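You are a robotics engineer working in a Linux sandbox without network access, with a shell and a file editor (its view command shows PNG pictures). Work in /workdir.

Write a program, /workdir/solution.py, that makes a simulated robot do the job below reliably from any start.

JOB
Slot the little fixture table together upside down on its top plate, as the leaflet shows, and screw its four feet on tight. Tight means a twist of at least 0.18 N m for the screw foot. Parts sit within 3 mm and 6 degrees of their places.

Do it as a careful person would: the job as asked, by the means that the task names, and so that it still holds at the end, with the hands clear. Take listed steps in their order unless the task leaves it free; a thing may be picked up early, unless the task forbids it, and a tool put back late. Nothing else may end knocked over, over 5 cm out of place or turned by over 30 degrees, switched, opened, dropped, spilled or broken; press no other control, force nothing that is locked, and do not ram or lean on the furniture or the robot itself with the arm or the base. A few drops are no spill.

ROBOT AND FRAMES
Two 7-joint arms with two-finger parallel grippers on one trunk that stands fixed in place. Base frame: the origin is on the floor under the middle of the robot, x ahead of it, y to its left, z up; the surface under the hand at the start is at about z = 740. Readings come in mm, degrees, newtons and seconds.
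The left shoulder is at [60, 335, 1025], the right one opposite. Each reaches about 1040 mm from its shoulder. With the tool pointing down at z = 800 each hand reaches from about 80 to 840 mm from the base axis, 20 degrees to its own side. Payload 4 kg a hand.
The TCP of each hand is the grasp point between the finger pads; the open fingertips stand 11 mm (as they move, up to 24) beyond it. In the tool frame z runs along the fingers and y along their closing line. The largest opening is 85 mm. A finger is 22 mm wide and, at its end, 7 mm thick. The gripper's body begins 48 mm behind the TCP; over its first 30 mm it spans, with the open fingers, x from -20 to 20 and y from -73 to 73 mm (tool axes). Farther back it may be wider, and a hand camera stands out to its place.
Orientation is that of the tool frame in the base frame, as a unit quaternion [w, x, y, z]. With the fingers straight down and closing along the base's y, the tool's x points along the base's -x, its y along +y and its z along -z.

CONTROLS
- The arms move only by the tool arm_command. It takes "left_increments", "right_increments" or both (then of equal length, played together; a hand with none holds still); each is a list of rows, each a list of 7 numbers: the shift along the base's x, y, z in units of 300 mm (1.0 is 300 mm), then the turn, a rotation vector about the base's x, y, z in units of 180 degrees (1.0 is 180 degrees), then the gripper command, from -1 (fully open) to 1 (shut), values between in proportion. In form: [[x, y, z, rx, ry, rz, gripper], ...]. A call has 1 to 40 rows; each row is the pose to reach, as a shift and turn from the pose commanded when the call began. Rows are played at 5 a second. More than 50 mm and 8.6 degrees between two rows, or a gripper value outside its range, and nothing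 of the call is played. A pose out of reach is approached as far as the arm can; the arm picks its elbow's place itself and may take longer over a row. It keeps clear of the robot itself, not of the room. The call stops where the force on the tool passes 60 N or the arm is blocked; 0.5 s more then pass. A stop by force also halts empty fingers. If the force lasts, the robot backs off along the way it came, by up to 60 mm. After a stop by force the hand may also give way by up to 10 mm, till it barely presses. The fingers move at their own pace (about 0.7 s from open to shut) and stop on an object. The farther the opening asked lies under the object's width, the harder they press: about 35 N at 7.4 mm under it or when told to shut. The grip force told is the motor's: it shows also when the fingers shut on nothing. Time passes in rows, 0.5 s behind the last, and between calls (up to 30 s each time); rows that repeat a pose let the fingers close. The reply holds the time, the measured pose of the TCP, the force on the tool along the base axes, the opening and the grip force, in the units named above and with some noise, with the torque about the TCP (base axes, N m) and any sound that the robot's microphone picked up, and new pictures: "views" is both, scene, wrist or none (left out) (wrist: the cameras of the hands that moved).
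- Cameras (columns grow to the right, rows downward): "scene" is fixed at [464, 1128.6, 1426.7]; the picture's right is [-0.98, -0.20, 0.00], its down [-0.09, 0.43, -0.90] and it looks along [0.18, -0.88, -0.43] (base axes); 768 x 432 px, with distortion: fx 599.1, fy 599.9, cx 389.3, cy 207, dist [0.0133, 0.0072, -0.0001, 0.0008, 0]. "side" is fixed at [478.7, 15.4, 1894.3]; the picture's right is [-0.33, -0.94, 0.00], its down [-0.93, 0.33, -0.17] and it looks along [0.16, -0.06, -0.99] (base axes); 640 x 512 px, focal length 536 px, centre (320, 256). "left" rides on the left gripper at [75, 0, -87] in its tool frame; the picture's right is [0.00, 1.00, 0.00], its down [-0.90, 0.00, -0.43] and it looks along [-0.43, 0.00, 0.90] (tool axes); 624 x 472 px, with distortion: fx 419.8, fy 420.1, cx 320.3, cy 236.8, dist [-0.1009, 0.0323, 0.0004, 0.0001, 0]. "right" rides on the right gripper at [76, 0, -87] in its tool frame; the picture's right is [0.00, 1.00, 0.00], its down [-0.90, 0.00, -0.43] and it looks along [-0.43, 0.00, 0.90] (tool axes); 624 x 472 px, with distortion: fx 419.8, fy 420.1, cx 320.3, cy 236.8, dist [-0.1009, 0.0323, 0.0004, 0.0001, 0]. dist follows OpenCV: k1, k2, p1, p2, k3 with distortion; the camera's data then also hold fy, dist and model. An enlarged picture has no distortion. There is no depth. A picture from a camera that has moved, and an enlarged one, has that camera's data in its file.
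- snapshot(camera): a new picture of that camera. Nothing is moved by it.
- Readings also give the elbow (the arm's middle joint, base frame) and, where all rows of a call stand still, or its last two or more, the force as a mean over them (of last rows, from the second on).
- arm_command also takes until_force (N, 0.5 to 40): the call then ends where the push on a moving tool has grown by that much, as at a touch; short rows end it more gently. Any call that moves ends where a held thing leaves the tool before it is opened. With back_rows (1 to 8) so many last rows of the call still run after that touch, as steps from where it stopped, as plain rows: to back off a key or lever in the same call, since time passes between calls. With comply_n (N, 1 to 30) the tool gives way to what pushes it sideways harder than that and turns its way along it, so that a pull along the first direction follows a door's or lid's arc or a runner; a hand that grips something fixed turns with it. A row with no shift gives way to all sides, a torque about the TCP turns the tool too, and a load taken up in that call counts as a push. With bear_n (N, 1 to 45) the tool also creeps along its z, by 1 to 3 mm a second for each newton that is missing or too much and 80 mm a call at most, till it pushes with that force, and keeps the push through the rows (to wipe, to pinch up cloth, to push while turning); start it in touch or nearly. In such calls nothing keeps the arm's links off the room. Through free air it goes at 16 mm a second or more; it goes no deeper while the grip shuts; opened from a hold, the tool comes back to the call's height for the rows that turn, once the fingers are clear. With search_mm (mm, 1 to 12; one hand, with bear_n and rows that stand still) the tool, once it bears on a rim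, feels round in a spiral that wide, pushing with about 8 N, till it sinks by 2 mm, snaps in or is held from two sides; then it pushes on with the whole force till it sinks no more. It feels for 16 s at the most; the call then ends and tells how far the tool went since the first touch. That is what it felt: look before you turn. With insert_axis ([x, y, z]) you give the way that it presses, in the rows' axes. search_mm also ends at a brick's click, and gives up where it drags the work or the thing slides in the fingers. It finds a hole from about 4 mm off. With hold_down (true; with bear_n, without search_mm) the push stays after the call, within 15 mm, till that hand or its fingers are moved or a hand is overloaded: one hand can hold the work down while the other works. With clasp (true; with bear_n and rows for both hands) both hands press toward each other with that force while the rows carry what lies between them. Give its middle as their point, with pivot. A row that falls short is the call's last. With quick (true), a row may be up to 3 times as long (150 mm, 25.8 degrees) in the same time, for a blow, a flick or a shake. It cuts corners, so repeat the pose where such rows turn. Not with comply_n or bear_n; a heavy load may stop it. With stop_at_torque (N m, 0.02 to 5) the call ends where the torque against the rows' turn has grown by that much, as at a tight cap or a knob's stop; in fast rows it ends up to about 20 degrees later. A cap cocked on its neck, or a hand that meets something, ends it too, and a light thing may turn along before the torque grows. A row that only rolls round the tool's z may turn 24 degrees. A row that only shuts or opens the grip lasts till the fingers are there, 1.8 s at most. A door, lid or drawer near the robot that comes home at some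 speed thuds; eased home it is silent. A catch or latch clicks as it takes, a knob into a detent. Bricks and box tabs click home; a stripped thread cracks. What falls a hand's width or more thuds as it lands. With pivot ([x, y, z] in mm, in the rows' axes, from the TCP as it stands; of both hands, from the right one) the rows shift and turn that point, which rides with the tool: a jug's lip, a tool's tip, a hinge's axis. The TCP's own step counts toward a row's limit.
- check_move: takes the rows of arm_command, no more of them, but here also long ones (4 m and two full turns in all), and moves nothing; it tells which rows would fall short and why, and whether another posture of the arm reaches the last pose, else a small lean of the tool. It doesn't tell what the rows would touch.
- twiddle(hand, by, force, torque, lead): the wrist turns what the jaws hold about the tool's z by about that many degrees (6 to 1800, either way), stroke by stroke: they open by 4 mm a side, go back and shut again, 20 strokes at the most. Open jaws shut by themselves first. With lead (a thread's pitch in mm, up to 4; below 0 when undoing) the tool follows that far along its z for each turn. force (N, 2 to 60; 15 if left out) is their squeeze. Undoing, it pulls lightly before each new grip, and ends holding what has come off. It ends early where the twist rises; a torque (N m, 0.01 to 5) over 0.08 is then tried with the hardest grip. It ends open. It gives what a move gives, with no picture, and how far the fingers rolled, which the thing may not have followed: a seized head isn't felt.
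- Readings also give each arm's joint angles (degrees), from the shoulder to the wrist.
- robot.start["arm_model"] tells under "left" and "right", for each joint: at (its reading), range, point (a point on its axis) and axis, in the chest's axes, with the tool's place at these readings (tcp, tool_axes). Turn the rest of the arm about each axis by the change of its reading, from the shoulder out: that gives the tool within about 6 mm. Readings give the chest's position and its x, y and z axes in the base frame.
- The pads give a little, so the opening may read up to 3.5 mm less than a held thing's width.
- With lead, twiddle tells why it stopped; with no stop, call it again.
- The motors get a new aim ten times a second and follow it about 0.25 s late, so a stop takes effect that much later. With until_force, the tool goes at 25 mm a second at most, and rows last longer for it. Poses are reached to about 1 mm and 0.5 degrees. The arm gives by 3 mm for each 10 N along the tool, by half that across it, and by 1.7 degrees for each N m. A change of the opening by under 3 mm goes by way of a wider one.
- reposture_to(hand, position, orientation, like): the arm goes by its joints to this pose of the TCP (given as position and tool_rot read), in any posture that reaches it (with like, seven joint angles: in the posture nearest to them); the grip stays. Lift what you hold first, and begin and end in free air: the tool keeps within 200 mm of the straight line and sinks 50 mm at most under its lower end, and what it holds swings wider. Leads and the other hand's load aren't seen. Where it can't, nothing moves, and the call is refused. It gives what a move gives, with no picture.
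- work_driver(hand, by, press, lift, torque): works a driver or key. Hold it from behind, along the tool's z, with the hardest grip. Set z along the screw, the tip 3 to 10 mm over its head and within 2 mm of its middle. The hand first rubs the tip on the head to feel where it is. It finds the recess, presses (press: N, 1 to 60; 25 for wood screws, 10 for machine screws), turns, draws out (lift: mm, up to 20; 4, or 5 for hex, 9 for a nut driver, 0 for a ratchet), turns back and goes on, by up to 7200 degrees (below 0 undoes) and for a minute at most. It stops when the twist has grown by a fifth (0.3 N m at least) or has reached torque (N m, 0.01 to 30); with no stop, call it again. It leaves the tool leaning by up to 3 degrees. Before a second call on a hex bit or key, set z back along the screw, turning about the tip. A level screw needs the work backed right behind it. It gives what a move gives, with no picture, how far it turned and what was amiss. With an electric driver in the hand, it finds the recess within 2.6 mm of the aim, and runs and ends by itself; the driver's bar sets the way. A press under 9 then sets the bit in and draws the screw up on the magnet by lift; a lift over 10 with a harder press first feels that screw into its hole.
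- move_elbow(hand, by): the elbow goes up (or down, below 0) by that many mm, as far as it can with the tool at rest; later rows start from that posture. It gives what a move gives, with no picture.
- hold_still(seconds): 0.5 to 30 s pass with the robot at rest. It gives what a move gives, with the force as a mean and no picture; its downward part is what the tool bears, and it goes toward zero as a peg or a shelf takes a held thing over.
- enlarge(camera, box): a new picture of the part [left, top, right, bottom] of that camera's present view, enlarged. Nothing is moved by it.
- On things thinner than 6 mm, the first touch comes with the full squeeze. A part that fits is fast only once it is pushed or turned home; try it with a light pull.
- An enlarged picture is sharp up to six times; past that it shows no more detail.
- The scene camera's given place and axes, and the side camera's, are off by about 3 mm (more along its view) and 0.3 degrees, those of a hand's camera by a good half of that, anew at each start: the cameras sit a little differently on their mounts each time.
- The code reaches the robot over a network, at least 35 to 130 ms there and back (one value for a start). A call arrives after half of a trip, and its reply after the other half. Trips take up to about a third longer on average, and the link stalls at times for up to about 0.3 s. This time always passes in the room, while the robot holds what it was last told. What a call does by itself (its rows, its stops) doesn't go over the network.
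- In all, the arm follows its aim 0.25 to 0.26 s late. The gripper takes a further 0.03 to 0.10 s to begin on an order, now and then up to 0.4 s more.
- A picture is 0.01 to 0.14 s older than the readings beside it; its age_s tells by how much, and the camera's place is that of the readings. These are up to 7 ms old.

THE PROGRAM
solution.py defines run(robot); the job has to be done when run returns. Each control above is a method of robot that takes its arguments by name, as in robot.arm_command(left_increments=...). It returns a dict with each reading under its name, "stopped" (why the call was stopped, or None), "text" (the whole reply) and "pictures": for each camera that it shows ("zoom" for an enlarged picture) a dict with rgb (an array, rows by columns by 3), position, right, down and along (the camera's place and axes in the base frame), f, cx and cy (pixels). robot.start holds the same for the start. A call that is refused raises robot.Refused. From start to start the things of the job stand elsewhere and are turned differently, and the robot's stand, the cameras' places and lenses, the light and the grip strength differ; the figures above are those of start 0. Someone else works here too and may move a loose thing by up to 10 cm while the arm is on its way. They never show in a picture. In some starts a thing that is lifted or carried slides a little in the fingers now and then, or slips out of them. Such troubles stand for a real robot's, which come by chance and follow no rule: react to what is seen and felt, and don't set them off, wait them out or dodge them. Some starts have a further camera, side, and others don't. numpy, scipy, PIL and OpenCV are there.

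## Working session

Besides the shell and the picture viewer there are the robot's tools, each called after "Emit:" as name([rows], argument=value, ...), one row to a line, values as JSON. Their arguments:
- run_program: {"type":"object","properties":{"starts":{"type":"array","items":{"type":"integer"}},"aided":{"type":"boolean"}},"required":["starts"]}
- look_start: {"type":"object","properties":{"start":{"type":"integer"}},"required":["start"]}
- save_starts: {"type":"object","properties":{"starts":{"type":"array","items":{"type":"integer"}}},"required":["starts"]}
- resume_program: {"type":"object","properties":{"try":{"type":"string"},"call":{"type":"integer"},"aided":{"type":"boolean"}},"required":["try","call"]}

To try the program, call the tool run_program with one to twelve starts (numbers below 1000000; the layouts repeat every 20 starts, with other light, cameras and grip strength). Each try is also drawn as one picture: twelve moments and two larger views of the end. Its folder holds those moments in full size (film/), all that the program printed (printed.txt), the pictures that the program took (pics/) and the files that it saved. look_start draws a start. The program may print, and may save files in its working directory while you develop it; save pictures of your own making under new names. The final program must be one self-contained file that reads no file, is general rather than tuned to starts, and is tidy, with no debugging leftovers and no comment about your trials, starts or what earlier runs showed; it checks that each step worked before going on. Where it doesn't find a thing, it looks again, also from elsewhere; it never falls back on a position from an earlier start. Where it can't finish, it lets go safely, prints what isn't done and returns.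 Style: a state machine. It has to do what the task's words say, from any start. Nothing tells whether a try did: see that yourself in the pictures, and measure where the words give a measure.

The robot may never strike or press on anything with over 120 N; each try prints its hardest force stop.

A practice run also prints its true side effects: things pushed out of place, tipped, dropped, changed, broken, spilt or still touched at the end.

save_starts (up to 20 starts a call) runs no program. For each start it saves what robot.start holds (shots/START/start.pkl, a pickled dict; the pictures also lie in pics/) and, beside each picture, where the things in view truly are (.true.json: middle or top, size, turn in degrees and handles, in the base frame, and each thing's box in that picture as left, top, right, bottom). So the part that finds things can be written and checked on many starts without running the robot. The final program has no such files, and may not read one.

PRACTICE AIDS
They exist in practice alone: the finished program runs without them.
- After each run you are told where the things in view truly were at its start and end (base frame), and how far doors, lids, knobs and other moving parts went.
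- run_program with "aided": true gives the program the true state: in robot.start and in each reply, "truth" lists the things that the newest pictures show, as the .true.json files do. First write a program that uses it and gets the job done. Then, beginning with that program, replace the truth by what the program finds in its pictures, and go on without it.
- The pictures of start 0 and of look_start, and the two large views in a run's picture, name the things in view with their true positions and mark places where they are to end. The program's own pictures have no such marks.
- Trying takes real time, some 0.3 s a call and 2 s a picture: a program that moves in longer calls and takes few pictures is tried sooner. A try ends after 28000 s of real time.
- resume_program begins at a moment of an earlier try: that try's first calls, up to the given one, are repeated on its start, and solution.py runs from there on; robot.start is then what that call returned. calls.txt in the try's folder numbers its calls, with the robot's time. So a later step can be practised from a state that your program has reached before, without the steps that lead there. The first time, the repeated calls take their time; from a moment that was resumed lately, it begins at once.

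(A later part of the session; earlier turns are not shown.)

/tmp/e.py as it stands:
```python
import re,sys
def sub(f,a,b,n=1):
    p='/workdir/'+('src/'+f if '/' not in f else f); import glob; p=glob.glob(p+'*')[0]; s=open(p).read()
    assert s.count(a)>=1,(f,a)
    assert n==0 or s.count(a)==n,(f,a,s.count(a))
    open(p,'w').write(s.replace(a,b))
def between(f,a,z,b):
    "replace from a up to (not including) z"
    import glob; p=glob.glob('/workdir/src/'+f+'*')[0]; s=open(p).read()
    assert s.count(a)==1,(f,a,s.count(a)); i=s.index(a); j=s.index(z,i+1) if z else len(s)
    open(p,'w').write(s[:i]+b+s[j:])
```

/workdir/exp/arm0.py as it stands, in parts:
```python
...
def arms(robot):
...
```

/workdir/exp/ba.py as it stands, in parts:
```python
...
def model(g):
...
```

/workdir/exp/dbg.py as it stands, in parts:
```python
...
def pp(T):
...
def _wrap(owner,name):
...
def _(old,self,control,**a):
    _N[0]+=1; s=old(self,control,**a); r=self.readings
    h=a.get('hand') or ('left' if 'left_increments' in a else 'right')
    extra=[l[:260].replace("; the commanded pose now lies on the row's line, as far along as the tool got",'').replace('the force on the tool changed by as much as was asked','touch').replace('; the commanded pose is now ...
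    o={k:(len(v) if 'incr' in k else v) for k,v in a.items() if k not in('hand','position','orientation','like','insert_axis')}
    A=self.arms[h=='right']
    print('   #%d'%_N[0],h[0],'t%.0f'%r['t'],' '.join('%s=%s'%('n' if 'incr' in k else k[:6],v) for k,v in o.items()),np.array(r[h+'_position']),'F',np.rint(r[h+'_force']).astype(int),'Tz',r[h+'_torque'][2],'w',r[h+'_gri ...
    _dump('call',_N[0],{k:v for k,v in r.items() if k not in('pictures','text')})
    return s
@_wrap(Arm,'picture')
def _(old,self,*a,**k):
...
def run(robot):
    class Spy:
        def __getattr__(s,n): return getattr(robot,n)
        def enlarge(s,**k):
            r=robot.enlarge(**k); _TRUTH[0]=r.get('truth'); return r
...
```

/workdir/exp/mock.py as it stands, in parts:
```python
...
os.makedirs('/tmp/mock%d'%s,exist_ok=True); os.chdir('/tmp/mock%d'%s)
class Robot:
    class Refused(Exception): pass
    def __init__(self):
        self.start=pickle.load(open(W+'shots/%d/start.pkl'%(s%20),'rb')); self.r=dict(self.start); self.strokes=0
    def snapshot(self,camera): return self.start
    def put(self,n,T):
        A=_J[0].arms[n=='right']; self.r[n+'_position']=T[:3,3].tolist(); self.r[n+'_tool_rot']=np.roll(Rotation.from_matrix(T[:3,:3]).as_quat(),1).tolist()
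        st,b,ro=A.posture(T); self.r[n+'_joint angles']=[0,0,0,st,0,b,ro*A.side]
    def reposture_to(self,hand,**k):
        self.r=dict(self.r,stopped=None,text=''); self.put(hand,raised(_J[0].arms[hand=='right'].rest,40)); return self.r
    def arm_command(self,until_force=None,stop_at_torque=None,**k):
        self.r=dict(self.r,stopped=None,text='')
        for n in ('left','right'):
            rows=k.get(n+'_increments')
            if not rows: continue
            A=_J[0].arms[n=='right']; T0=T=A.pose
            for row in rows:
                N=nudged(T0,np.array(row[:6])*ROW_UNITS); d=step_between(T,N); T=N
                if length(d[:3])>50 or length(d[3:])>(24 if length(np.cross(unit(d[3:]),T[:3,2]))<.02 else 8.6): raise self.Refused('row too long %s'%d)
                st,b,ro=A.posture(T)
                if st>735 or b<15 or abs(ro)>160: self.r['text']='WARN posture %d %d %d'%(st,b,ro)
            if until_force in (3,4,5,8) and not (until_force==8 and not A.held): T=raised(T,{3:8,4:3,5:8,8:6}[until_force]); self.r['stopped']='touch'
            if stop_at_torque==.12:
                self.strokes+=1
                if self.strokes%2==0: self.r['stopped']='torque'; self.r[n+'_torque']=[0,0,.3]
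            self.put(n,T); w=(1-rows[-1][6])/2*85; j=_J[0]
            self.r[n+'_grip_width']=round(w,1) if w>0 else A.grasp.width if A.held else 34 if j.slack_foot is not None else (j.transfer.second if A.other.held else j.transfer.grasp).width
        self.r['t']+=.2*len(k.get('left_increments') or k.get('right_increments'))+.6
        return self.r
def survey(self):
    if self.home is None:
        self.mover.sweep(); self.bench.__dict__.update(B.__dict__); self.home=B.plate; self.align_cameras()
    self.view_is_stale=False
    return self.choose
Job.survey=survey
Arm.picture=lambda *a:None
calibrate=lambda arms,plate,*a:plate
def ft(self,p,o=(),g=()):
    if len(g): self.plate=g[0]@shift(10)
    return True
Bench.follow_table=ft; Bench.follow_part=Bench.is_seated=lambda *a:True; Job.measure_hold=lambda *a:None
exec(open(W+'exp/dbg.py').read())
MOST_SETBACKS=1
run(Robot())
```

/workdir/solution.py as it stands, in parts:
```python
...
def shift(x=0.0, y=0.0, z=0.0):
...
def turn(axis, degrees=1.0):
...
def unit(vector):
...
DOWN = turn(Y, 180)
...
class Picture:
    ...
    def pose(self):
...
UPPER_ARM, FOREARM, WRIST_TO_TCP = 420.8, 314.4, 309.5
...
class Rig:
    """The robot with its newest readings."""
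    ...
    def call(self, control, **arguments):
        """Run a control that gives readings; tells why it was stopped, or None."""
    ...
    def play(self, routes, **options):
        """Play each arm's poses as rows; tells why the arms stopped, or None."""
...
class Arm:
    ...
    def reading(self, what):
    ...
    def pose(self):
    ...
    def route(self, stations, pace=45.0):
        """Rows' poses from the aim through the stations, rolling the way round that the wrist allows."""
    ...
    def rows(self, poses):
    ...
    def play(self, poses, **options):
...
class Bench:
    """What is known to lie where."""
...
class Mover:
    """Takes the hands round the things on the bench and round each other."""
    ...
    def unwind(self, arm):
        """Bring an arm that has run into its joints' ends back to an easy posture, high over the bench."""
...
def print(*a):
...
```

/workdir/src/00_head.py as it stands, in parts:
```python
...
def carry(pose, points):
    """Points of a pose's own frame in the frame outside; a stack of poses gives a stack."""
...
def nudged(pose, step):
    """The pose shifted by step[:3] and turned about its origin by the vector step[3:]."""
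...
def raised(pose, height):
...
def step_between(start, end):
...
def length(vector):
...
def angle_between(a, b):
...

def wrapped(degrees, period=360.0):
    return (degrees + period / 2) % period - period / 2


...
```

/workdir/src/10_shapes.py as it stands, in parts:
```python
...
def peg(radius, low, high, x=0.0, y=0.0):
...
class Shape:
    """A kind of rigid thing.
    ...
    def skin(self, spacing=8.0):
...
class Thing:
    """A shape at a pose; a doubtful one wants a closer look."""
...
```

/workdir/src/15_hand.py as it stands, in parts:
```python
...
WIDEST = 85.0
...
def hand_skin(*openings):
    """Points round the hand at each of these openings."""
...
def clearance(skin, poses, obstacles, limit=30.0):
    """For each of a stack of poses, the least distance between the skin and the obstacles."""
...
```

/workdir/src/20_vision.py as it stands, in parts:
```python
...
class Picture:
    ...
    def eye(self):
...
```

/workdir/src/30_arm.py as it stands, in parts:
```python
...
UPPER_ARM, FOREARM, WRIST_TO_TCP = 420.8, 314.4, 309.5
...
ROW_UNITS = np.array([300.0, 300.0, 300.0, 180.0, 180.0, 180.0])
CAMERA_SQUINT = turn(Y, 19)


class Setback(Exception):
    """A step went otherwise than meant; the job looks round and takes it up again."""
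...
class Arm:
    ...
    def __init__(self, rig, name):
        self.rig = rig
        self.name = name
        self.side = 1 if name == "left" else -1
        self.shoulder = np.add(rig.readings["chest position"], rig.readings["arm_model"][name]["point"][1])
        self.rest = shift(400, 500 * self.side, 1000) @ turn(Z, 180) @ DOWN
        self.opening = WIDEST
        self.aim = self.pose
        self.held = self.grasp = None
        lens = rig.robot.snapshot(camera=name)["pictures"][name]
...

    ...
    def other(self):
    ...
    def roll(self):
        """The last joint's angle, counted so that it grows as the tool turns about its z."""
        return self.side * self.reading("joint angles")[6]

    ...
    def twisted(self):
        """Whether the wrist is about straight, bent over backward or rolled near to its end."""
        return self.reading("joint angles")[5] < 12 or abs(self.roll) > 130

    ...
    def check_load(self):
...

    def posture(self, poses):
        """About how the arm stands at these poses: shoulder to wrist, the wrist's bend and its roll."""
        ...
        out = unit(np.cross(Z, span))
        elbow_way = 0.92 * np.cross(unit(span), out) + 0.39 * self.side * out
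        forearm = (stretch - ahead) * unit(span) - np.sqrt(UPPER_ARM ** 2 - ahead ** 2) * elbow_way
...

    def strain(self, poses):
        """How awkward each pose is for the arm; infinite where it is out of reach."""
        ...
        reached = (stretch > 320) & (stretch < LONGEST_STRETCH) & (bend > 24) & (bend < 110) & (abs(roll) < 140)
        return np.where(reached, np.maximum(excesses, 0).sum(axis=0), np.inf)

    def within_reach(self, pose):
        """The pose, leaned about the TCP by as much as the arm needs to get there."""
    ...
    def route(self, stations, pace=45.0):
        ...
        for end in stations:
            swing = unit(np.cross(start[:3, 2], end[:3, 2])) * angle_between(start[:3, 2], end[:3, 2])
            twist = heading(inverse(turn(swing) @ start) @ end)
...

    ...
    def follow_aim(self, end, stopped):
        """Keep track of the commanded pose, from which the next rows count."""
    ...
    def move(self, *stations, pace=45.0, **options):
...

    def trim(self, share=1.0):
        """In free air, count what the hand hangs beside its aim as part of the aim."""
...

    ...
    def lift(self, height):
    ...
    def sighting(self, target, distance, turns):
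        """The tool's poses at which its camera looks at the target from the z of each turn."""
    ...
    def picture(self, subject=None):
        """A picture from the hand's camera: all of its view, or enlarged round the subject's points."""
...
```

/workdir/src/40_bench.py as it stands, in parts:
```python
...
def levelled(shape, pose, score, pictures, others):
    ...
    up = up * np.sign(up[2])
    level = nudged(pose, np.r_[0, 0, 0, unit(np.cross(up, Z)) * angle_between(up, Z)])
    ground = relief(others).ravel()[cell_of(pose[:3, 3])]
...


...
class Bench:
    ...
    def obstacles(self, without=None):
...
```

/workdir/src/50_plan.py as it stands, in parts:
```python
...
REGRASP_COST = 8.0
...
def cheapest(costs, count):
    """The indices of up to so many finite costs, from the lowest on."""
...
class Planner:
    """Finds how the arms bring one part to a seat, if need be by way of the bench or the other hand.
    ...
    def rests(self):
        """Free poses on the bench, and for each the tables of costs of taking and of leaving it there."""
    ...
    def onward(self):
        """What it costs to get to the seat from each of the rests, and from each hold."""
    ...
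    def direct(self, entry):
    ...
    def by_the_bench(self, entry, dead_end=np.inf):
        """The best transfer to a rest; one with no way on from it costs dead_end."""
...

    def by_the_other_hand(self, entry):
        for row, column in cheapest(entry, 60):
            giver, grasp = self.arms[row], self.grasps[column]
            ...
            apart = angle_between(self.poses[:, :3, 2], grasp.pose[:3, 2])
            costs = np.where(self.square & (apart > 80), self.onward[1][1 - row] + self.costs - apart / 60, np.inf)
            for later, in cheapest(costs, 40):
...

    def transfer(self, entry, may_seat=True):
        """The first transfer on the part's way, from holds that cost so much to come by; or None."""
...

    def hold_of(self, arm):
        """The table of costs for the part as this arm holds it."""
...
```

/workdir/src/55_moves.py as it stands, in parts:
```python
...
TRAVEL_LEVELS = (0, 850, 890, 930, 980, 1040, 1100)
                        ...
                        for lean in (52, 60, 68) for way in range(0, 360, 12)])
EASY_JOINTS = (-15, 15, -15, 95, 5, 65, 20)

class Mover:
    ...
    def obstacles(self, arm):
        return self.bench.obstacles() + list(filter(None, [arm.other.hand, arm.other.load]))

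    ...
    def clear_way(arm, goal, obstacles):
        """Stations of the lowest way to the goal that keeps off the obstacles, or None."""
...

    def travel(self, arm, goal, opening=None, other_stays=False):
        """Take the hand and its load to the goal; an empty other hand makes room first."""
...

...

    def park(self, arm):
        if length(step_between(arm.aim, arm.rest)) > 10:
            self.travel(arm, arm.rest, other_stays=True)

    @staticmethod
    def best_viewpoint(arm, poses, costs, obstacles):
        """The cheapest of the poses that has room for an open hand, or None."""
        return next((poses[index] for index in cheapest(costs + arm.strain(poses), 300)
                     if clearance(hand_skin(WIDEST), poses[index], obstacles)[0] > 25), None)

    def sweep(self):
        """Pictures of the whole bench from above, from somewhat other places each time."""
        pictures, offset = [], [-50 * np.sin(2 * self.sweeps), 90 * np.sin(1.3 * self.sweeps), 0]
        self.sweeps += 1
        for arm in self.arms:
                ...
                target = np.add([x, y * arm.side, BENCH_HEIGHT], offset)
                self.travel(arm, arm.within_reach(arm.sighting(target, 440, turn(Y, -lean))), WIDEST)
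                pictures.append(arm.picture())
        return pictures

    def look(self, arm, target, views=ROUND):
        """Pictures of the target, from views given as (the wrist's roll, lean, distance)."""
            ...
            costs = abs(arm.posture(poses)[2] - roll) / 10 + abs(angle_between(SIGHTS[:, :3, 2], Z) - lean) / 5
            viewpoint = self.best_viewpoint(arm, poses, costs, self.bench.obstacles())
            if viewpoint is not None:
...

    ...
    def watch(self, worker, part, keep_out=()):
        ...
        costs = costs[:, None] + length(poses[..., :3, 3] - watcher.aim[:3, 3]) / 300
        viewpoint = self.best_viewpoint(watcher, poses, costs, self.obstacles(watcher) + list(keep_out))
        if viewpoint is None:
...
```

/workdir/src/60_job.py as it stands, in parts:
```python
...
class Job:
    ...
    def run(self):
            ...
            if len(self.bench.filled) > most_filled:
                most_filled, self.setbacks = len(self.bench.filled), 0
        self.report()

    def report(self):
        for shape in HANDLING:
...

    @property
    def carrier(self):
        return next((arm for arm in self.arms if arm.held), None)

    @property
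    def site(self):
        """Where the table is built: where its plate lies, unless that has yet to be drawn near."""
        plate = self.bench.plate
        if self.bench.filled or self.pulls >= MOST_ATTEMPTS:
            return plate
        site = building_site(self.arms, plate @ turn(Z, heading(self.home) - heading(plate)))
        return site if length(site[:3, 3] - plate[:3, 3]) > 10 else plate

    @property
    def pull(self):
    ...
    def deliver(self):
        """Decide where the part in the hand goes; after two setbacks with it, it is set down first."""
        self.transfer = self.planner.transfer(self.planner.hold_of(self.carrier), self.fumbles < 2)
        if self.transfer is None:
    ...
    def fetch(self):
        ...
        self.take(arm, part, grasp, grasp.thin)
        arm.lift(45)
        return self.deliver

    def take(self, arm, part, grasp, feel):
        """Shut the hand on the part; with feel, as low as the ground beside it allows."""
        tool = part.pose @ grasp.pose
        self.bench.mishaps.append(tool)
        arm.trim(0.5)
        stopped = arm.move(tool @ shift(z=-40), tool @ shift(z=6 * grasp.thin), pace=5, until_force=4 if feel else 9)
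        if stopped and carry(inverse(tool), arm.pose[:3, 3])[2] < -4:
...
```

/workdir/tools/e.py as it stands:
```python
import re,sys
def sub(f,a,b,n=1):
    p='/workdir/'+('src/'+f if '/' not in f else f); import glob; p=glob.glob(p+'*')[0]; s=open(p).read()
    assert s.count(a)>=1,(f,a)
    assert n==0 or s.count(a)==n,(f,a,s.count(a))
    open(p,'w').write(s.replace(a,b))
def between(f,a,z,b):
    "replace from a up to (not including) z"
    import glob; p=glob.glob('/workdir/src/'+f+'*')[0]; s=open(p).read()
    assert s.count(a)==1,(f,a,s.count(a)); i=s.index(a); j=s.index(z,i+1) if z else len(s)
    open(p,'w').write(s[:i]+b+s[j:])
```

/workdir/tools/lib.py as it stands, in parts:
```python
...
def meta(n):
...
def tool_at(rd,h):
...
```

```bash
cd /workdir && cat > exp/elb.py <<'E'

def run(robot):
    import time
    np.set_printoptions(suppress=True,precision=1,linewidth=200)
    rig=Rig(robot); L,R=rig.arms; m=Mover(rig.arms,Bench())
    def sw(a):
        T=a.pose; span=T[:3,3]-WRIST_TO_TCP*T[:3,2]-a.shoulder; out=unit(np.cross(Z,span)); e=a.reading('elbow')-a.shoulder
        return np.degrees(np.arctan2(e@out*a.side,e@np.cross(unit(span),out)))
    def st(a,tag): print(tag,'t',rig.readings['t'],a.pose[:3,3],'sw %.0f'%sw(a),a.reading('joint angles').round(),[l[:200] for l in rig.readings['text'].split('\n') if not l.startswith(('left_','right_','chest','t:'))])
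    def chk(a,poses):
        t=time.time(); r=robot.check_move(**{a.name+'_increments':a.rows(poses)}); print('CHECK',len(poses),'%.1fs'%(time.time()-t),{k:str(v)[:500] for k,v in r.items()})
    for a in (L,R): m.unwind(a); st(a,'unw')
    P=L.route([shift(620,-50,950)@turn(Z,180+90)@DOWN]); chk(L,P); L.play(P); st(L,'go')
    for by in (200,-15,200,-60,40,200,-15):
        rig.call('move_elbow',hand='left',by=by); st(L,'elb %d'%by)
    P=L.route([shift(620,-50,950)@turn(Z,180-120)@DOWN]); L.play(P); st(L,'go')
    for by in (200,-15):
        rig.call('move_elbow',hand='left',by=by); st(L,'elb %d'%by)
    chk(R,R.route([shift(600,-40,950)@turn(Z,180)@DOWN]))
    chk(R,R.route([shift(1000,-500,950)@turn(Z,180)@DOWN]))
    L.play([L.aim]*2); st(L,'still')
E
cat src/*.py exp/elb.py > solution.py
```

```text
(no output)
```

Emit:
run_program(starts=[2], aided=true)

```text
start 2: the program ran to its end; ended at 43 s after 21 calls; force stops 0; side effects: none; picture: runs/023_start2/film.png
truly, at the start (base frame, mm): long rib middle [679.0, 242.0, 775.0], turned 1.0 degrees; long rib middle [680.0, 207.0, 775.0], turned 1.0 degrees; long rib middle [681.0, 172.0, 775.0], turned 1.0 degrees; long rib middle [682.0, 137.0, 775.0], turned 1.0 degrees; cross rib middle [613.0, -251.0, 774.0], turned -1.0 degrees; cross rib middle [613.0, -286.0, 774.0], turned -1.0 degrees; cross rib middle [612.0, -321.0, 774.0], turned -1.0 degrees; cross rib middle [611.0, -356.0, 774.0], turned -1.0 degrees; cross rib middle [610.0, -391.0, 774.0], turned -1.0 degrees; stub leg middle [498.0, 28.0, 755.0], turned -35.0 degrees; stub leg middle [537.0, 285.0, 801.0], turned 70.0 degrees; stub leg middle [835.0, -6.0, 789.0], turned 96.0 degrees; stub leg middle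 [537.0, 383.0, 789.0], turned 79.0 degrees; tie bar middle [750.0, -324.0, 762.0], turned -91.0 degrees; tie bar middle [804.0, -325.0, 762.0], turned -91.0 degrees; screw foot middle [488.0, -255.0, 749.0], turned 3.0 degrees
truly, at the end (base frame, mm): long rib middle [679.0, 242.0, 775.0], turned 1.0 degrees; long rib middle [680.0, 207.0, 775.0], turned 1.0 degrees; long rib middle [681.0, 172.0, 775.0], turned 1.0 degrees; long rib middle [682.0, 137.0, 775.0], turned 1.0 degrees; cross rib middle [613.0, -251.0, 774.0], turned -1.0 degrees; cross rib middle [613.0, -286.0, 774.0], turned -1.0 degrees; cross rib middle [612.0, -321.0, 774.0], turned -1.0 degrees; cross rib middle [611.0, -356.0, 774.0], turned -1.0 degrees; cross rib middle [610.0, -391.0, 774.0], turned -1.0 degrees; stub leg middle [498.0, 28.0, 755.0], turned -35.0 degrees; stub leg middle [537.0, 285.0, 801.0], turned 70.0 degrees; stub leg middle [835.0, -6.0, 789.0], turned 96.0 degrees; stub leg middle [537.0, 383.0, 789.0], turned 79.0 degrees; tie bar middle [750.0, -324.0, 762.0], turned -91.0 degrees; tie bar middle [804.0, -325.0, 762.0], turned -91.0 degrees; screw foot middle [488.0, -255.0, 749.0], turned 3.0 degrees
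7.  95.  90.] ["left joints allow a turn about the tool's z of: [90.0, -270.0]"]
elb 200 t 40.2 [620.4 -50.6 950.7] sw -16 [ 38.  60.  20.  26. -17.  95.  90.] ['left hand out of reach, approached as far as the arm can: row 1']
elb -15 t 41.9 [620.3 -50.6 949.6] sw -39 [ 43.  62.  44.  27. -38.  98.  95.] []
CHECK 12 0.3s {'stopped': 'None', 'text': 'right hand would fall short: row 10, 11, 12 (row 10: the arm would meet the other arm; short by 18.0 mm and 0.0 degrees; no clear posture reaches the last pose from here; it does with the tool turned by [30.0, 0.0, 0.0] degrees about the base axes)', 'right hand would fall short': 'row 10, 11, 12 (row 10: the arm would meet the other arm; short by 18.0 mm and 0.0 degrees; no clear posture reaches the last pose from here; it does with the tool turned by [30.0, 0.0, 0.0] degrees about the base axes)', 'truth': "[{'name': 'long rib', 'centre': [679.0, 242.0, 775.0], 'size': [288.0, 4.0, 41.0], 'yaw': 1.0, 'tilt': 0, 'foot_top_z': [754.0, 796.0]}, {'name': 'long rib', 'centre': [680.0, 207.0, 775.0], 'size': [288.0, 4.0, 41.0], 'yaw': 1.0, 'tilt': 0, 'foot_top_z': [754.0, 796.0]}, {'name': 'long rib', 'centre': [681.0, 172.0, 775.0], 'size': [288.0, 4.0, 41.0], 'yaw': 1.0, 'tilt': 0, 'foot_top_z': [754.0, 796.0]}, {'name': 'long rib', 'centre': [682.0, 137.0, 775.0], 'size': [288.0, 4.0, 41.0], 'yaw': 1.", 'pictures': '{}'}
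CHECK 14 0.3s {'stopped': 'None', 'text': 'right hand would fall short: row 8, 9, 10, 11, 12, 13, 14 (row 8: joint 4 at its end (1 is at the shoulder); short by 23.0 mm and 0.0 degrees; no clear posture reaches the last pose from here)', 'right hand would fall short': 'row 8, 9, 10, 11, 12, 13, 14 (row 8: joint 4 at its end (1 is at the shoulder); short by 23.0 mm and 0.0 degrees; no clear posture reaches the last pose from here)', 'truth': "[{'name': 'long rib', 'centre': [679.0, 242.0, 775.0], 'size': [288.0, 4.0, 41.0], 'yaw': 1.0, 'tilt': 0, 'foot_top_z': [754.0, 796.0]}, {'name': 'long rib', 'centre': [680.0, 207.0, 775.0], 'size': [288.0, 4.0, 41.0], 'yaw': 1.0, 'tilt': 0, 'foot_top_z': [754.0, 796.0]}, {'name': 'long rib', 'centre': [681.0, 172.0, 775.0], 'size': [288.0, 4.0, 41.0], 'yaw': 1.0, 'tilt': 0, 'foot_top_z': [754.0, 796.0]}, {'name': 'long rib', 'centre': [682.0, 137.0, 775.0], 'size': [288.0, 4.0, 41.0], 'yaw': 1.", 'pictures': '{}'}
still t 43.0 [620.4 -50.5 949.8] sw -37 [ 43.  62.  43.  27. -38.  98.  95.] ["left joints allow a turn about the tool's z of: [80.0, -270.0]"]
```

```bash
cd /workdir && head -13 runs/023_start2/printed.txt | sed "s/'truth.*//;s/\[\"[lr].* allow.*//" | cut -c1-200
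```

```text
unw t 8.9 [ 400.   500.1 1040. ] sw 1 [-28.  11.  -1.  96.   0.  74.  27.] []
unw t 16.3 [ 399.9 -500.  1039.9] sw 2 [-33.  11.  -7.  96.   1.  73.  25.] []
CHECK 14 0.5s {'stopped': 'None', 'text': 'every row is in reach', 'every row is in reach': '', 
go t 20.0 [621.6 -54.1 947.8] sw -17 [  38.   61.   21.   25.  -18.   96. -120.] 
elb 200 t 20.9 [621.5 -53.9 947.4] sw -15 [  38.   61.   21.   26.  -18.   95. -120.] ['left hand out of reach, approached as far as the arm can: row 1']
elb -15 t 22.5 [621.5 -54.  947.4] sw -38 [  42.   62.   43.   26.  -37.   98. -115.] []
elb 200 t 24.5 [621.6 -53.9 947.7] sw -5 [  36.   60.   11.   25.   -9.   95. -122.] ['left hand out of reach, approached as far as the arm can: row 1']
elb -60 t 27.6 [621.5 -54.1 947.3] sw -76 [  47.   68.   80.   26.  -72.  106. -110.] []
elb 40 t 29.6 [621.6 -54.1 947.6] sw -44 [  44.   63.   49.   26.  -43.   99. -114.] []
elb 200 t 31.4 [621.6 -54.1 947.8] sw -19 [  39.   61.   23.   25.  -20.   96. -119.] ['left hand out of reach, approached as far as the arm can: row 1']
elb -15 t 33.0 [621.4 -53.7 947.6] sw -38 [  43.   62.   44.   26.  -38.   98. -115.] []
go t 39.4 [620.4 -50.6 951.2] sw -16 [ 38.  60.  20.  26. -17.  95.  90.] 
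elb 200 t 40.2 [620.4 -50.6 950.7] sw -16 [ 38.  60.  20.  26. -17.  95.  90.] ['left hand out of reach, approached as far as the arm can: row 1']
```

```bash
cd /workdir && cat > /tmp/cap.py <<'E'
exec(open('/workdir/tools/lib.py').read())
def links(r,h):
    T=tool_at(r,h); s=np.array([60,335.*(1 if h=='left' else -1),1025]); e=np.array(r[h+'_elbow']); w=carry(T,[0,0,-WRIST_TO_TCP])
    return dict(up=np.linspace(s,e,20),fore=np.linspace(e,w,20),hand=np.linspace(w,carry(T,[0,0,-70]),15),cam=carry(T,[[60,0,-150],[80,0,-100]]),fin=carry(T,[[0,40,-20],[0,-40,-20]]))
def dist(r):
    A,B=links(r,'left'),links(r,'right'); return sorted((round(length(a[:,None]-b).min()),ka,kb) for ka,a in A.items() for kb,b in B.items())
if __name__=='__main__':
  for s,ns in ((14,(351,354,362)),(4,(124,))):
    for k,n,r in meta((22,s)):
        if k=='call' and n in ns: print(s,n,dist(r)[:3])
  D=[]
  for d in glob.glob(W+'runs/02[12]_*'):
    D+=[(*dist(r)[0],d[-7:],n) for k,n,r in meta(d) if k=='call']
  D.sort(); seen=set()
  for x in D:
    if x[1:4] not in seen and len(seen)<22: seen.add(x[1:4]); print(*x,end=' | ')
E
python3 /tmp/cap.py
```

```text
14 351 [(74, 'fin', 'fore'), (137, 'hand', 'fore'), (138, 'fin', 'hand')]
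14 354 [(75, 'fin', 'fore'), (138, 'fin', 'hand'), (139, 'hand', 'fore')]
14 362 [(79, 'fin', 'fore'), (138, 'hand', 'fore'), (140, 'fin', 'hand')]
4 124 [(86, 'up', 'hand'), (97, 'up', 'fore'), (101, 'fore', 'hand')]
42 fin fin _start3 342 | 45 fin fin start18 380 | 73 fin fore start14 356 | 83 cam fin start51 599 | 83 fin fin start51 767 | 85 cam fin start25 371 | 85 fin cam start16 570 | 86 fin cam start10 478 | 86 fin cam start12 815 | 86 up hand _start4 124 | 87 fin cam _start8 677 | 87 fin cam start15 525 | 87 fin fin start10 870 | 88 cam fin start16 445 | 88 cam fin start17 418 | 88 up fore _start4 141 | 89 cam fin _start4 633 | 89 fin cam start51 672 | 90 cam fin start10 370 | 90 cam fin start15 416 | 90 fin cam start17 582 | 91 fin cam _start3 687 | 
```

```bash
cd /workdir && cp -r src /tmp/src_022 && cat > /tmp/ed.py <<'E'
exec(open('/workdir/tools/e.py').read())
sub('30','''        self.shoulder = np.add(rig.readings["chest position"], rig.readings["arm_model"][name]["point"][1])
''','''        self.model = rig.readings["arm_model"][name]
        self.chest = shift(*rig.readings["chest position"])
        self.shoulder = carry(self.chest, self.model["point"][1])
        self.dead_ends = []
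''')
sub('30','''    @property
    def roll(self):''','''    @property
    def joints(self):
        return self.reading("joint angles")

    @property
    def roll(self):''')
sub('30','self.side * self.reading("joint angles")[6]','self.side * self.joints[6]')
sub('30','self.reading("joint angles")[5] < 12','self.joints[5] < 5')
sub('30','''    @property
    def load(self):''','''    @property
    def forearm(self):
        wrist = carry(self.pose, -WRIST_TO_TCP * Z)
        return Thing(FOREARM_SHAPE, shift(*wrist) @ turn(swing_between(Z, self.reading("elbow") - wrist)))

    @property
    def swivel(self):
        """How far the elbow has swung outward from its highest place."""
        span, upper_arm = self.forearm.middle - self.shoulder, self.reading("elbow") - self.shoulder
        out = unit(np.cross(Z, span))
        return np.degrees(np.arctan2(self.side * upper_arm @ out, upper_arm @ np.cross(unit(span), out)))

    @property
    def load(self):''')
sub('30','CAMERA_SQUINT = turn(Y, 19)\n','CAMERA_SQUINT = turn(Y, 19)\nFOREARM_SHAPE = Shape("forearm", [], [peg(48, -45, FOREARM + 45)])\n')
sub('00','def wrapped(','''def swing_between(start, end):
    """The rotation vector of the least turn from one direction to another."""
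    return unit(np.cross(start, end)) * angle_between(start, end)


def wrapped(''')
sub('30','unit(np.cross(start[:3, 2], end[:3, 2])) * angle_between(start[:3, 2], end[:3, 2])','swing_between(start[:3, 2], end[:3, 2])')
sub('40','unit(np.cross(up, Z)) * angle_between(up, Z)','swing_between(up, Z)')
sub('30','''    def posture(self, poses):''','''    def pose_at(self, joints):
        """The tool's pose at these joint angles."""
        pose, tool = self.chest, shift(*self.model["tcp"])
        tool[:3, :3] = np.transpose(self.model["tool_axes"])
        for point, axis, angle in zip(np.array(self.model["point"]), self.model["axis"], joints - self.model["at"]):
            pose = pose @ shift(*point) @ turn(axis, angle) @ shift(*-point)
        return pose @ tool

    def posture(self, poses):''')
sub('30','0.92 * np.cross(unit(span), out) + 0.39 *','0.96 * np.cross(unit(span), out) + 0.28 *')
sub('30','''        return np.where(reached, np.maximum(excesses, 0).sum(axis=0), np.inf)''','''        failures = sum((length(poses[..., :3, 3] - end[:3, 3]) < 70) * (poses[..., :3, 2] @ end[:3, 2] > 0.93)
                       for end in self.dead_ends)
        return np.where(reached, np.maximum(excesses, 0).sum(axis=0) + 15 * failures, np.inf)''')
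sub('30','''    def trim(self, share''','''    def can_play(self, poses):
        reply = self.rig.robot.check_move(**{f"{self.name}_increments": self.rows(poses)})
        return "fall short" not in reply["text"]

    def raise_elbow(self):
        """Bring the elbow up again if it has drifted far to one side."""
        if not -24 < self.swivel < np.clip(self.joints[5], 28, 55):
            self.follow_aim(self.aim, self.rig.call("move_elbow", hand=self.name, by=300))

    def reposture(self, joints):
        pose = self.pose_at(joints)
        self.rig.call("reposture_to", hand=self.name, position=pose[:3, 3].tolist(), like=joints.tolist(),
                      orientation=np.roll(Rotation.from_matrix(pose[:3, :3]).as_quat(), 1).tolist())
        self.aim = self.pose
        self.check_load()

    def trim(self, share''')
sub('55','EASY_JOINTS = (-15, 15, -15, 95, 5, 65, 20)','EASY_JOINTS = np.array([-38.0, 12.0, -14.0, 96.0, 3.0, 73.0, 24.0])')
sub('55','[arm.other.hand, arm.other.load]','[arm.other.hand, arm.other.forearm, arm.other.load]')
between('55','    def travel(self','    def park(','''    def follow_way(self, arm, goal):
        """Go a clear way to the goal, piece by piece with the elbow up; tells whether the hand got there."""
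        way = self.clear_way(arm, goal, self.obstacles(arm))
        if way is None:
            return False
        poses = arm.route([*map(arm.within_reach, arm.route(way, 30.0 if arm.held else 44.0)), goal, goal])
        for piece in np.array_split(poses, len(poses) // 12 + 1):
            arm.raise_elbow()
            if not arm.can_play(piece):
                return False
            arm.play(piece)
        arm.trim(0.5)
        return True

    def try_travel(self, arm, goal, opening=None, other_stays=False):
        """Take the hand and its load to the goal, if it can be done; an empty other hand makes room."""
        other_yields = not (other_stays or arm.other.held)
        if opening is not None:
            arm.opening = opening
        if other_yields:
            way = self.clear_way(arm, goal, self.bench.obstacles()) or [goal]
            if clearance(arm.skin(), arm.route(way), [arm.other.hand, arm.other.forearm], 60.0).min() < 40:
                self.park(arm.other)
        if not arm.twisted or length(step_between(arm.aim, goal)) < 100:
            if self.follow_way(arm, goal) or other_yields and self.park(arm.other) and self.follow_way(arm, goal):
                return True
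        self.unwind(arm)
        if self.follow_way(arm, goal):
            return True
        arm.dead_ends.append(goal)
        return False

    def travel(self, arm, goal, opening=None):
        if not self.try_travel(arm, goal, opening):
            raise Setback(f"the {arm.name} hand has no clear way")

    def unwind(self, arm):
        """Bring the arm back to an easy posture, high over the bench and by its joints in short steps."""
        arm.raise_elbow()
        arm.lift(max(0, TRAVEL_LEVELS[-2] - arm.aim[2, 3]))
        change = EASY_JOINTS - arm.joints
        shares = np.linspace(0, 1, 3 * int(abs(change).max() / 60 + 1) + 1)[:, None]
        ways = [arm.joints + change * shares ** np.repeat(lags, (4, 3)) for lags in ((1, 1), (0.5, 2), (2, 0.5))]
        gaps = [clearance(arm.skin(), list(map(arm.pose_at, way[1:])), self.obstacles(arm), 60.0).min() for way in ways]
        if max(gaps) > 15:
            for joints in ways[np.argmax(gaps)][3::3]:
                arm.reposture(joints)

''')
between('55','    def park(','    def sweep(','''    def park(self, arm):
        """Take the hand to its place of rest; tells whether it is there."""
        return length(step_between(arm.aim, arm.rest)) < 10 or self.try_travel(arm, arm.rest, other_stays=True)

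    def take_viewpoint(self, arm, poses, costs, obstacles, other_stays=False):
        """Take the open hand to the cheapest of the poses that it can get to; tells whether there is one."""
        for _ in range(4):
            viewpoint = next((poses[index] for index in cheapest(costs + arm.strain(poses), 400)
                              if clearance(hand_skin(WIDEST), poses[index], obstacles)[0] > 25), None)
            if viewpoint is not None and self.try_travel(arm, viewpoint, WIDEST, other_stays):
                return True
        return False

''')
sub('55','''                self.travel(arm, arm.within_reach(arm.sighting(target, 440, turn(Y, -lean))), WIDEST)
                pictures.append(arm.picture())''','''                if self.try_travel(arm, arm.within_reach(arm.sighting(target, 440, turn(Y, -lean))), WIDEST):
                    pictures.append(arm.picture())''')
between('55','            viewpoint = self.best_viewpoint(arm, poses, costs, self.bench','                pictures.append(arm.picture())\n        return pictures\n\n    def nearer','''            if self.take_viewpoint(arm, poses, costs, self.bench.obstacles()):
''')
between('55','        viewpoint = self.best_viewpoint(watcher','','''        if not self.take_viewpoint(watcher, poses, costs, self.obstacles(watcher) + list(keep_out), True):
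            raise Setback(f"the {part.shape.name} cannot be seen from the side")
''')
# planner
sub('50','''    def by_the_other_hand(self, entry):
''','''    def by_the_other_hand(self, entry, onward):
        """The best transfer to the other hand, whose holds cost so much from there on."""
''')
sub('50','self.onward[1][1 - row]','onward[1 - row]')
between('50','    def transfer(self','    def hold_of','''    def transfer(self, entry):
        """The first transfer on the part's way, from holds that cost so much to come by; or None."""
        if np.isinf(entry).all():
            return None
        return (self.direct(entry) or self.by_the_bench(entry) or self.by_the_other_hand(entry, self.onward[1])
                or self.by_the_bench(entry, 10 * REGRASP_COST))

    def way_out(self, entry):
        """The first transfer toward any rest at all; or None."""
        return (self.by_the_bench(entry, 10 * REGRASP_COST)
                or self.by_the_other_hand(entry, self.rests[2].min(axis=0, initial=np.inf)))

    def anew(self):
        """The same planner, with its costs yet to be worked out."""
        return Planner(self.arms, self.bench, self.part, self.goals, self.keep_out, self.for_later)

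''')
sub('60','''        self.transfer = self.planner.transfer(self.planner.hold_of(self.carrier), self.fumbles < 2)''','''        hold = self.planner.hold_of(self.carrier)
        self.transfer = self.planner.transfer(hold) if self.fumbles < 2 else self.planner.way_out(hold)''')
sub('60','''            arm.lift(45)
        return self.deliver

    def lay_down''','''            arm.lift(45)
        self.planner = self.planner.anew()
        return self.deliver

    def lay_down''')
sub('60','''                most_filled, self.setbacks = len(self.bench.filled), 0
''','''                most_filled, self.setbacks = len(self.bench.filled), 0
                for arm in self.arms:
                    arm.dead_ends.clear()
''')
sub('60','        arm.trim(0.5)\n        stopped = arm.move(tool','        stopped = arm.move(tool')
s=open('exp/mock.py').read(); i=s.index('class Robot'); j=s.index('def survey')
open('exp/mock.py','w').write(s[:i]+'''class Robot:
    class Refused(Exception): pass
    def __init__(self):
        self.start=pickle.load(open(W+'shots/%d/start.pkl'%(s%20),'rb')); self.r=dict(self.start); self.strokes=0
        self.M={n:{k:np.array(v) for k,v in m.items()} for n,m in self.start['arm_model'].items() if n in('left','right')}; self.q={n:m['at'] for n,m in self.M.items()}
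    def snapshot(self,camera): return self.start
    def fk(self,n,q):
        m=self.M[n]; T=shift(*self.start['chest position']); ax=[];pt=[]
        for a,p,d in zip(m['axis'],m['point'],q-m['at']):
            ax.append(T[:3,:3]@a); pt.append(T[:3,:3]@p+T[:3,3]); R=turn(a,d); R[:3,3]=p-R[:3,:3]@p; T=T@R
        E=shift(*m['tcp']); E[:3,:3]=m['tool_axes'].T; T=T@E; ax=np.array(ax); pt=np.array(pt)
        return T,np.c_[np.radians(np.cross(ax,T[:3,3]-pt)),ax].T,pt
    def body(self,n,q):
        T,_,p=self.fk(n,q); return np.r_[np.linspace(p[1],p[3],14),np.linspace(p[3],p[5],14),np.linspace(p[5],carry(T,[0,0,-110]),9)]
    def put(self,n,q):
        T,_,p=self.fk(n,q); self.q[n]=q; self.r[n+'_position']=T[:3,3].tolist(); self.r[n+'_tool_rot']=np.roll(Rotation.from_matrix(T[:3,:3]).as_quat(),1).tolist()
        self.r[n+'_joint angles']=q.tolist(); self.r[n+'_elbow']=p[3].tolist()
    def ik(self,n,q0,G):
        q=q0; lo,hi=self.M[n]['range'].T; w=np.array([.3,.3,.3,1,1,1])
        for _ in range(12):
            T,J,_p=self.fk(n,q); e=step_between(T,G)*w; J=J*w[:,None]
            if length(e)<.02: break
            for _ in range(2):
                d=J.T@np.linalg.solve(J@J.T+1e-3*np.eye(6),e); J=J*~((q>=hi)&(d>0)|(q<=lo)&(d<0))
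            q=np.clip(q+d*min(1,15/max(abs(d).max(),1e-9)),lo,hi)
        o='left' if n=='right' else 'right'
        if length(self.body(n,q)[:,None]-self.body(o,self.q[o])).min()<86: return q0,'other arm'
        return q,'limit' if length(e)>1 else ''
    def run_rows(self,n,rows):
        q=self.q[n]; T0=T=self.fk(n,q)[0]; why=''
        for row in rows:
            N=nudged(T0,np.array(row[:6])*ROW_UNITS); d=step_between(T,N); T=N
            if length(d[:3])>50 or length(d[3:])>(24 if length(np.cross(unit(d[3:]),T[:3,2]))<.02 else 8.6): raise self.Refused('row too long %s'%d)
            q,w=self.ik(n,q,T); why=why or w
        return q,T,why
    def check_move(self,**k):
        (n,rows),=k.items(); q,T,why=self.run_rows(n.split('_')[0],rows); return dict(text='fall short %s %s'%(why,q.round()) if why else 'ok')
    def reposture_to(self,hand,like,**k):
        self.r=dict(self.r,stopped=None,text='',t=self.r['t']+3); self.put(hand,np.array(like)); return self.r
    def move_elbow(self,hand,by):
        self.r=dict(self.r,stopped=None,text='',t=self.r['t']+2); A=_J[0].arms[hand=='right']; G=A.pose
        for _ in range(80):
            if abs(A.swivel)<15: break
            q=self.q[hand]; nul=np.linalg.svd(self.fk(hand,q)[1])[2][-1]*4
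            q,why=self.ik(hand,np.clip(max(q+nul,q-nul,key=lambda x:self.fk(hand,x)[2][3,2]),*self.M[hand]['range'].T),G)
            if why: break
            self.put(hand,q)
        return self.r
    def arm_command(self,until_force=None,stop_at_torque=None,**k):
        self.r=dict(self.r,stopped=None,text='')
        for n in ('left','right'):
            rows=k.get(n+'_increments')
            if not rows: continue
            A=_J[0].arms[n=='right']; q,T,why=self.run_rows(n,rows)
            if why: self.r['text']='out of reach '+why
            if q[5]<5<=self.q[n][5]: self.r['text']+='WARN flip'
            if until_force in (3,4,5,8) and not (until_force==8 and not A.held): q=self.ik(n,q,raised(T,{3:8,4:3,5:8,8:6}[until_force]))[0]; self.r['stopped']='touch'
            if stop_at_torque==.12:
                self.strokes+=1
                if self.strokes%2==0: self.r['stopped']='torque'; self.r[n+'_torque']=[0,0,.3]
            self.put(n,q); w=(1-rows[-1][6])/2*85; j=_J[0]
            self.r[n+'_grip_width']=round(w,1) if w>0 else A.grasp.width if A.held else 34 if j.slack_foot is not None else (j.transfer.second if A.other.held else j.transfer.grasp).width
        self.r['t']+=.2*len(k.get('left_increments') or k.get('right_increments'))+.6
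        return self.r
'''+s[j:].replace('MOST_SETBACKS=1','MOST_SETBACKS=4'))
sub('exp/dbg','''@_wrap(Arm,'picture')''','''@_wrap(Mover,'clear_way')
def _(old,self,arm,goal,o):
    r=old(arm,goal,o)
    if r is None: print('  WARN no way',arm.name,pp(arm.aim),pp(goal))
    return r
@_wrap(Mover,'unwind')
def _(old,self,arm):
    if _N[0]>40: print('  WARN unwind',arm.name,arm.joints.round())
    old(self,arm)
@_wrap(Arm,'picture')''')
sub('exp/dbg','''        def enlarge(s''','''        def check_move(s,**k):
            r=robot.check_move(**k); _N[0]+=1
            if 'short' in r['text']: print('  WARN check',r['text'].split('\\n')[0][-200:].split('(',1)[-1][:90])
            return r
        def enlarge(s''')
sub('exp/dbg',"    o={k:","    if control=='move_elbow': extra=[]\n    o={k:")
sub('exp/dbg',"'%d'%(A.posture(A.pose)[2]*A.side)","'s%d'%A.swivel")
E
python3 /tmp/ed.py; grep -c . runs/023_start2/calls.txt; grep check runs/023_start2/calls.txt | cut -c1-60; export OMP_NUM_THREADS=1; cat > tools/mocks <<'E'
#!/bin/bash
# mocks RUN:START[:CALL] ..
cd /workdir; export OMP_NUM_THREADS=1 OPENBLAS_NUM_THREADS=1
printf '%s\n' "$@" | xargs -P2 -I{} bash -c 'a={}; set -- ${a//:/ }; o=$(python3 exp/mock.py $@ 2>&1 | tail -1); echo "$a $o elbows $(grep -c by= /tmp/mock$2/log.txt)
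$(tools/sum /tmp/mock$2 | tail -n +2 | cut -c1-140 | head -${N:-8})"' | grep .
E
chmod +x tools/mocks; tools/mocks 22:25 22:8 22:14 22:4 22:15 22:18
```

```text
21
7 16.3 s check_move
19 41.9 s check_move
20 42.0 s check_move
22:8 filled 19 setbacks 0 t 1085.999999999999 real 42 cpu 42 elbows 9
#106 draw_near WARN no way right [528 387 818 y15 t125>15] [400 -500 1000 y-0 t180>180]
#106 draw_near WARN unwind right [ 80.  76.  30.  42.  31.  40. -84.]
#319 fetch WARN no way left [419 -8 913 y156 t139>-24] [400 500 1000 y-0 t180>180]
#319 fetch WARN unwind left [ 64.  21.  11. 129. 109.  17.  44.]
#322 fetch  s-4 out of reach other arm
#322 fetch WARN no way left [419 -8 947 y156 t139>-24] [400 500 1000 y-0 t180>180]
22:25 filled 19 setbacks 0 t 1122.5999999999995 real 44 cpu 44 elbows 5
22:14 filled 19 setbacks 0 t 1099.999999999999 real 42 cpu 43 elbows 6
22:4 filled 19 setbacks 0 t 1143.999999999998 real 44 cpu 44 elbows 9
#149 set_down WARN no way right [500 169 819 y164 t150>-16] [522 458 855 y30 t120>30]
#149 set_down WARN unwind right [ 47.  61. -32.  65.  64.  69.  70.]
#152 set_down WARN no way right [399 -498 1032 y1 t179>154] [522 458 855 y30 t120>30]
   PLAN stub leg [535 159 754 y-91 t90>164] right grasp [-19 0 35 y-0 t120>-0] c5 rest [540 468 780 y30]
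#152 set_down Setback: the right hand has no clear way.
#788 start_thread  s71 WARN flip
#799 tighten WARN unwind right [-37.  79. -74. 103. -19.   2.  28.]
22:15 filled 19 setbacks 0 t 1102.3999999999983 real 38 cpu 38 elbows 8
#528 fetch WARN unwind left [   8.   52.    6.  106. -109.   68. -131.]
#786 start_thread  s69 WARN flip
#797 tighten WARN unwind right [-37.  78. -73. 104. -57.   2.  66.]
22:18 filled 19 setbacks 0 t 1115.199999999998 real 41 cpu 42 elbows 6
```

```bash
cd /workdir; sed -n 10,45p src/55_moves.py; grep -n "#78[0-9]\|#79[0-9]" /tmp/mock4/log.txt | cut -c1-140 | sed 's/  */ /g' | head -12
```

```text
SIDE_SIGHTS = np.array([[turn(Z, way) @ turn(Y, lean) @ turn(Z, roll) for roll in range(0, 360, 20)]
                        for lean in (52, 60, 68) for way in range(0, 360, 12)])
EASY_JOINTS = np.array([-38.0, 12.0, -14.0, 96.0, 3.0, 73.0, 24.0])


class Mover:
    """Takes the hands round the things on the bench and round each other."""

    def __init__(self, arms, bench):
        self.arms = arms
        self.bench = bench
        self.sweeps = 0

    def obstacles(self, arm):
        return self.bench.obstacles() + list(filter(None, [arm.other.hand, arm.other.forearm, arm.other.load]))

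    @staticmethod
    def clear_way(arm, goal, obstacles):
        """Stations of the lowest way to the goal that keeps off the obstacles, or None."""
        skin = arm.skin()
        ends = clearance(skin, [arm.aim, goal], obstacles)
        for margin, detour, level in itertools.product((22, 8), ([], [arm.rest]), TRAVEL_LEVELS):
            up, over = (arm.within_reach(raised(pose, max(0, level - pose[2, 3]))) for pose in (arm.aim, goal))
            stations = [up, *detour, over, goal]
            poses = np.array([arm.within_reach(pose) for pose in arm.route(stations, 20.0)])
            away = length(poses[:, None, :3, 3] - [arm.aim[:3, 3], goal[:3, 3]])
            wanted = np.minimum((ends - 3 + 0.2 * away).min(axis=1), margin)
            bends = arm.posture(np.array([arm.aim, *poses]))[1]
            if bends.min() >= min(margin, *bends[[0, -1]] - 3) and np.all(clearance(skin, poses, obstacles) > wanted):
                return stations
        return None

    def follow_way(self, arm, goal):
        """Go a clear way to the goal, piece by piece with the elbow up; tells whether the hand got there."""
        way = self.clear_way(arm, goal, self.obstacles(arm))
        if way is None:
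707: #780 l t857 n=5 [652. 372. 823.6] F [-1 0 -1] Tz 0.02 w 34 J [-5 50 -2 71 1 59 33] s2 
708:STATE deliver #780 seat 16 t857 real35 cpu36 mem157
709:STATE start_thread #780 seat 16 t857 real35 cpu36 mem157
710: #782 l t860 n=10 [678.1 238.4 890.2] F [-1 0 -1] Tz 0.02 w 34 J [ 13 50 11 57 -9 73 -26] s-7 
711: #784 l t862 n=10 [704.2 104.8 890.5] F [-1 0 -1] Tz 0.02 w 34 J [ 25 62 22 34 -19 86 -88] s-17 
712: #786 r t865 n=9 [670.4 -84.3 922.2] F [1 0 1] Tz 0.3 w 85.0 J [-10 44 -28 86 -28 33 -27] s20 
713: #788 r t867 n=9 [645.3 -53.7 931.1] F [1 0 1] Tz 0.3 w 85.0 J [-37 79 -74 103 -19 2 28] s71 WARN flip
716: #791 l t868 until_=9 n=4 [704.2 104.8 876.5] F [-1 0 -1] Tz 0.02 w 34 J [ 25 62 21 36 -19 84 -87] s-17 
719: #794 l t871 until_=5 n=8 [704.2 104.8 870.5] F [-1 0 -1] Tz 0.02 w 34 J [ 25 62 21 37 -19 83 -87] s-17 
720: #795 l t873 stop_a=0.15 n=11 [704.3 104.8 866.8] F [-1 0 -1] Tz 0.02 w 34 J [ 16 63 -13 36 12 82 112] s13 
722: #798 l t874 n=2 [704.3 104.8 866.8] F [-1 0 -1] Tz 0.02 w 52.0 J [ 16 63 -13 36 12 82 112] s13 
723: #799 l t876 n=5 [704.3 104.8 924.8] F [-1 0 -1] Tz 0.02 w 52.0 J [ 16 62 -13 28 11 91 113] s14 
```

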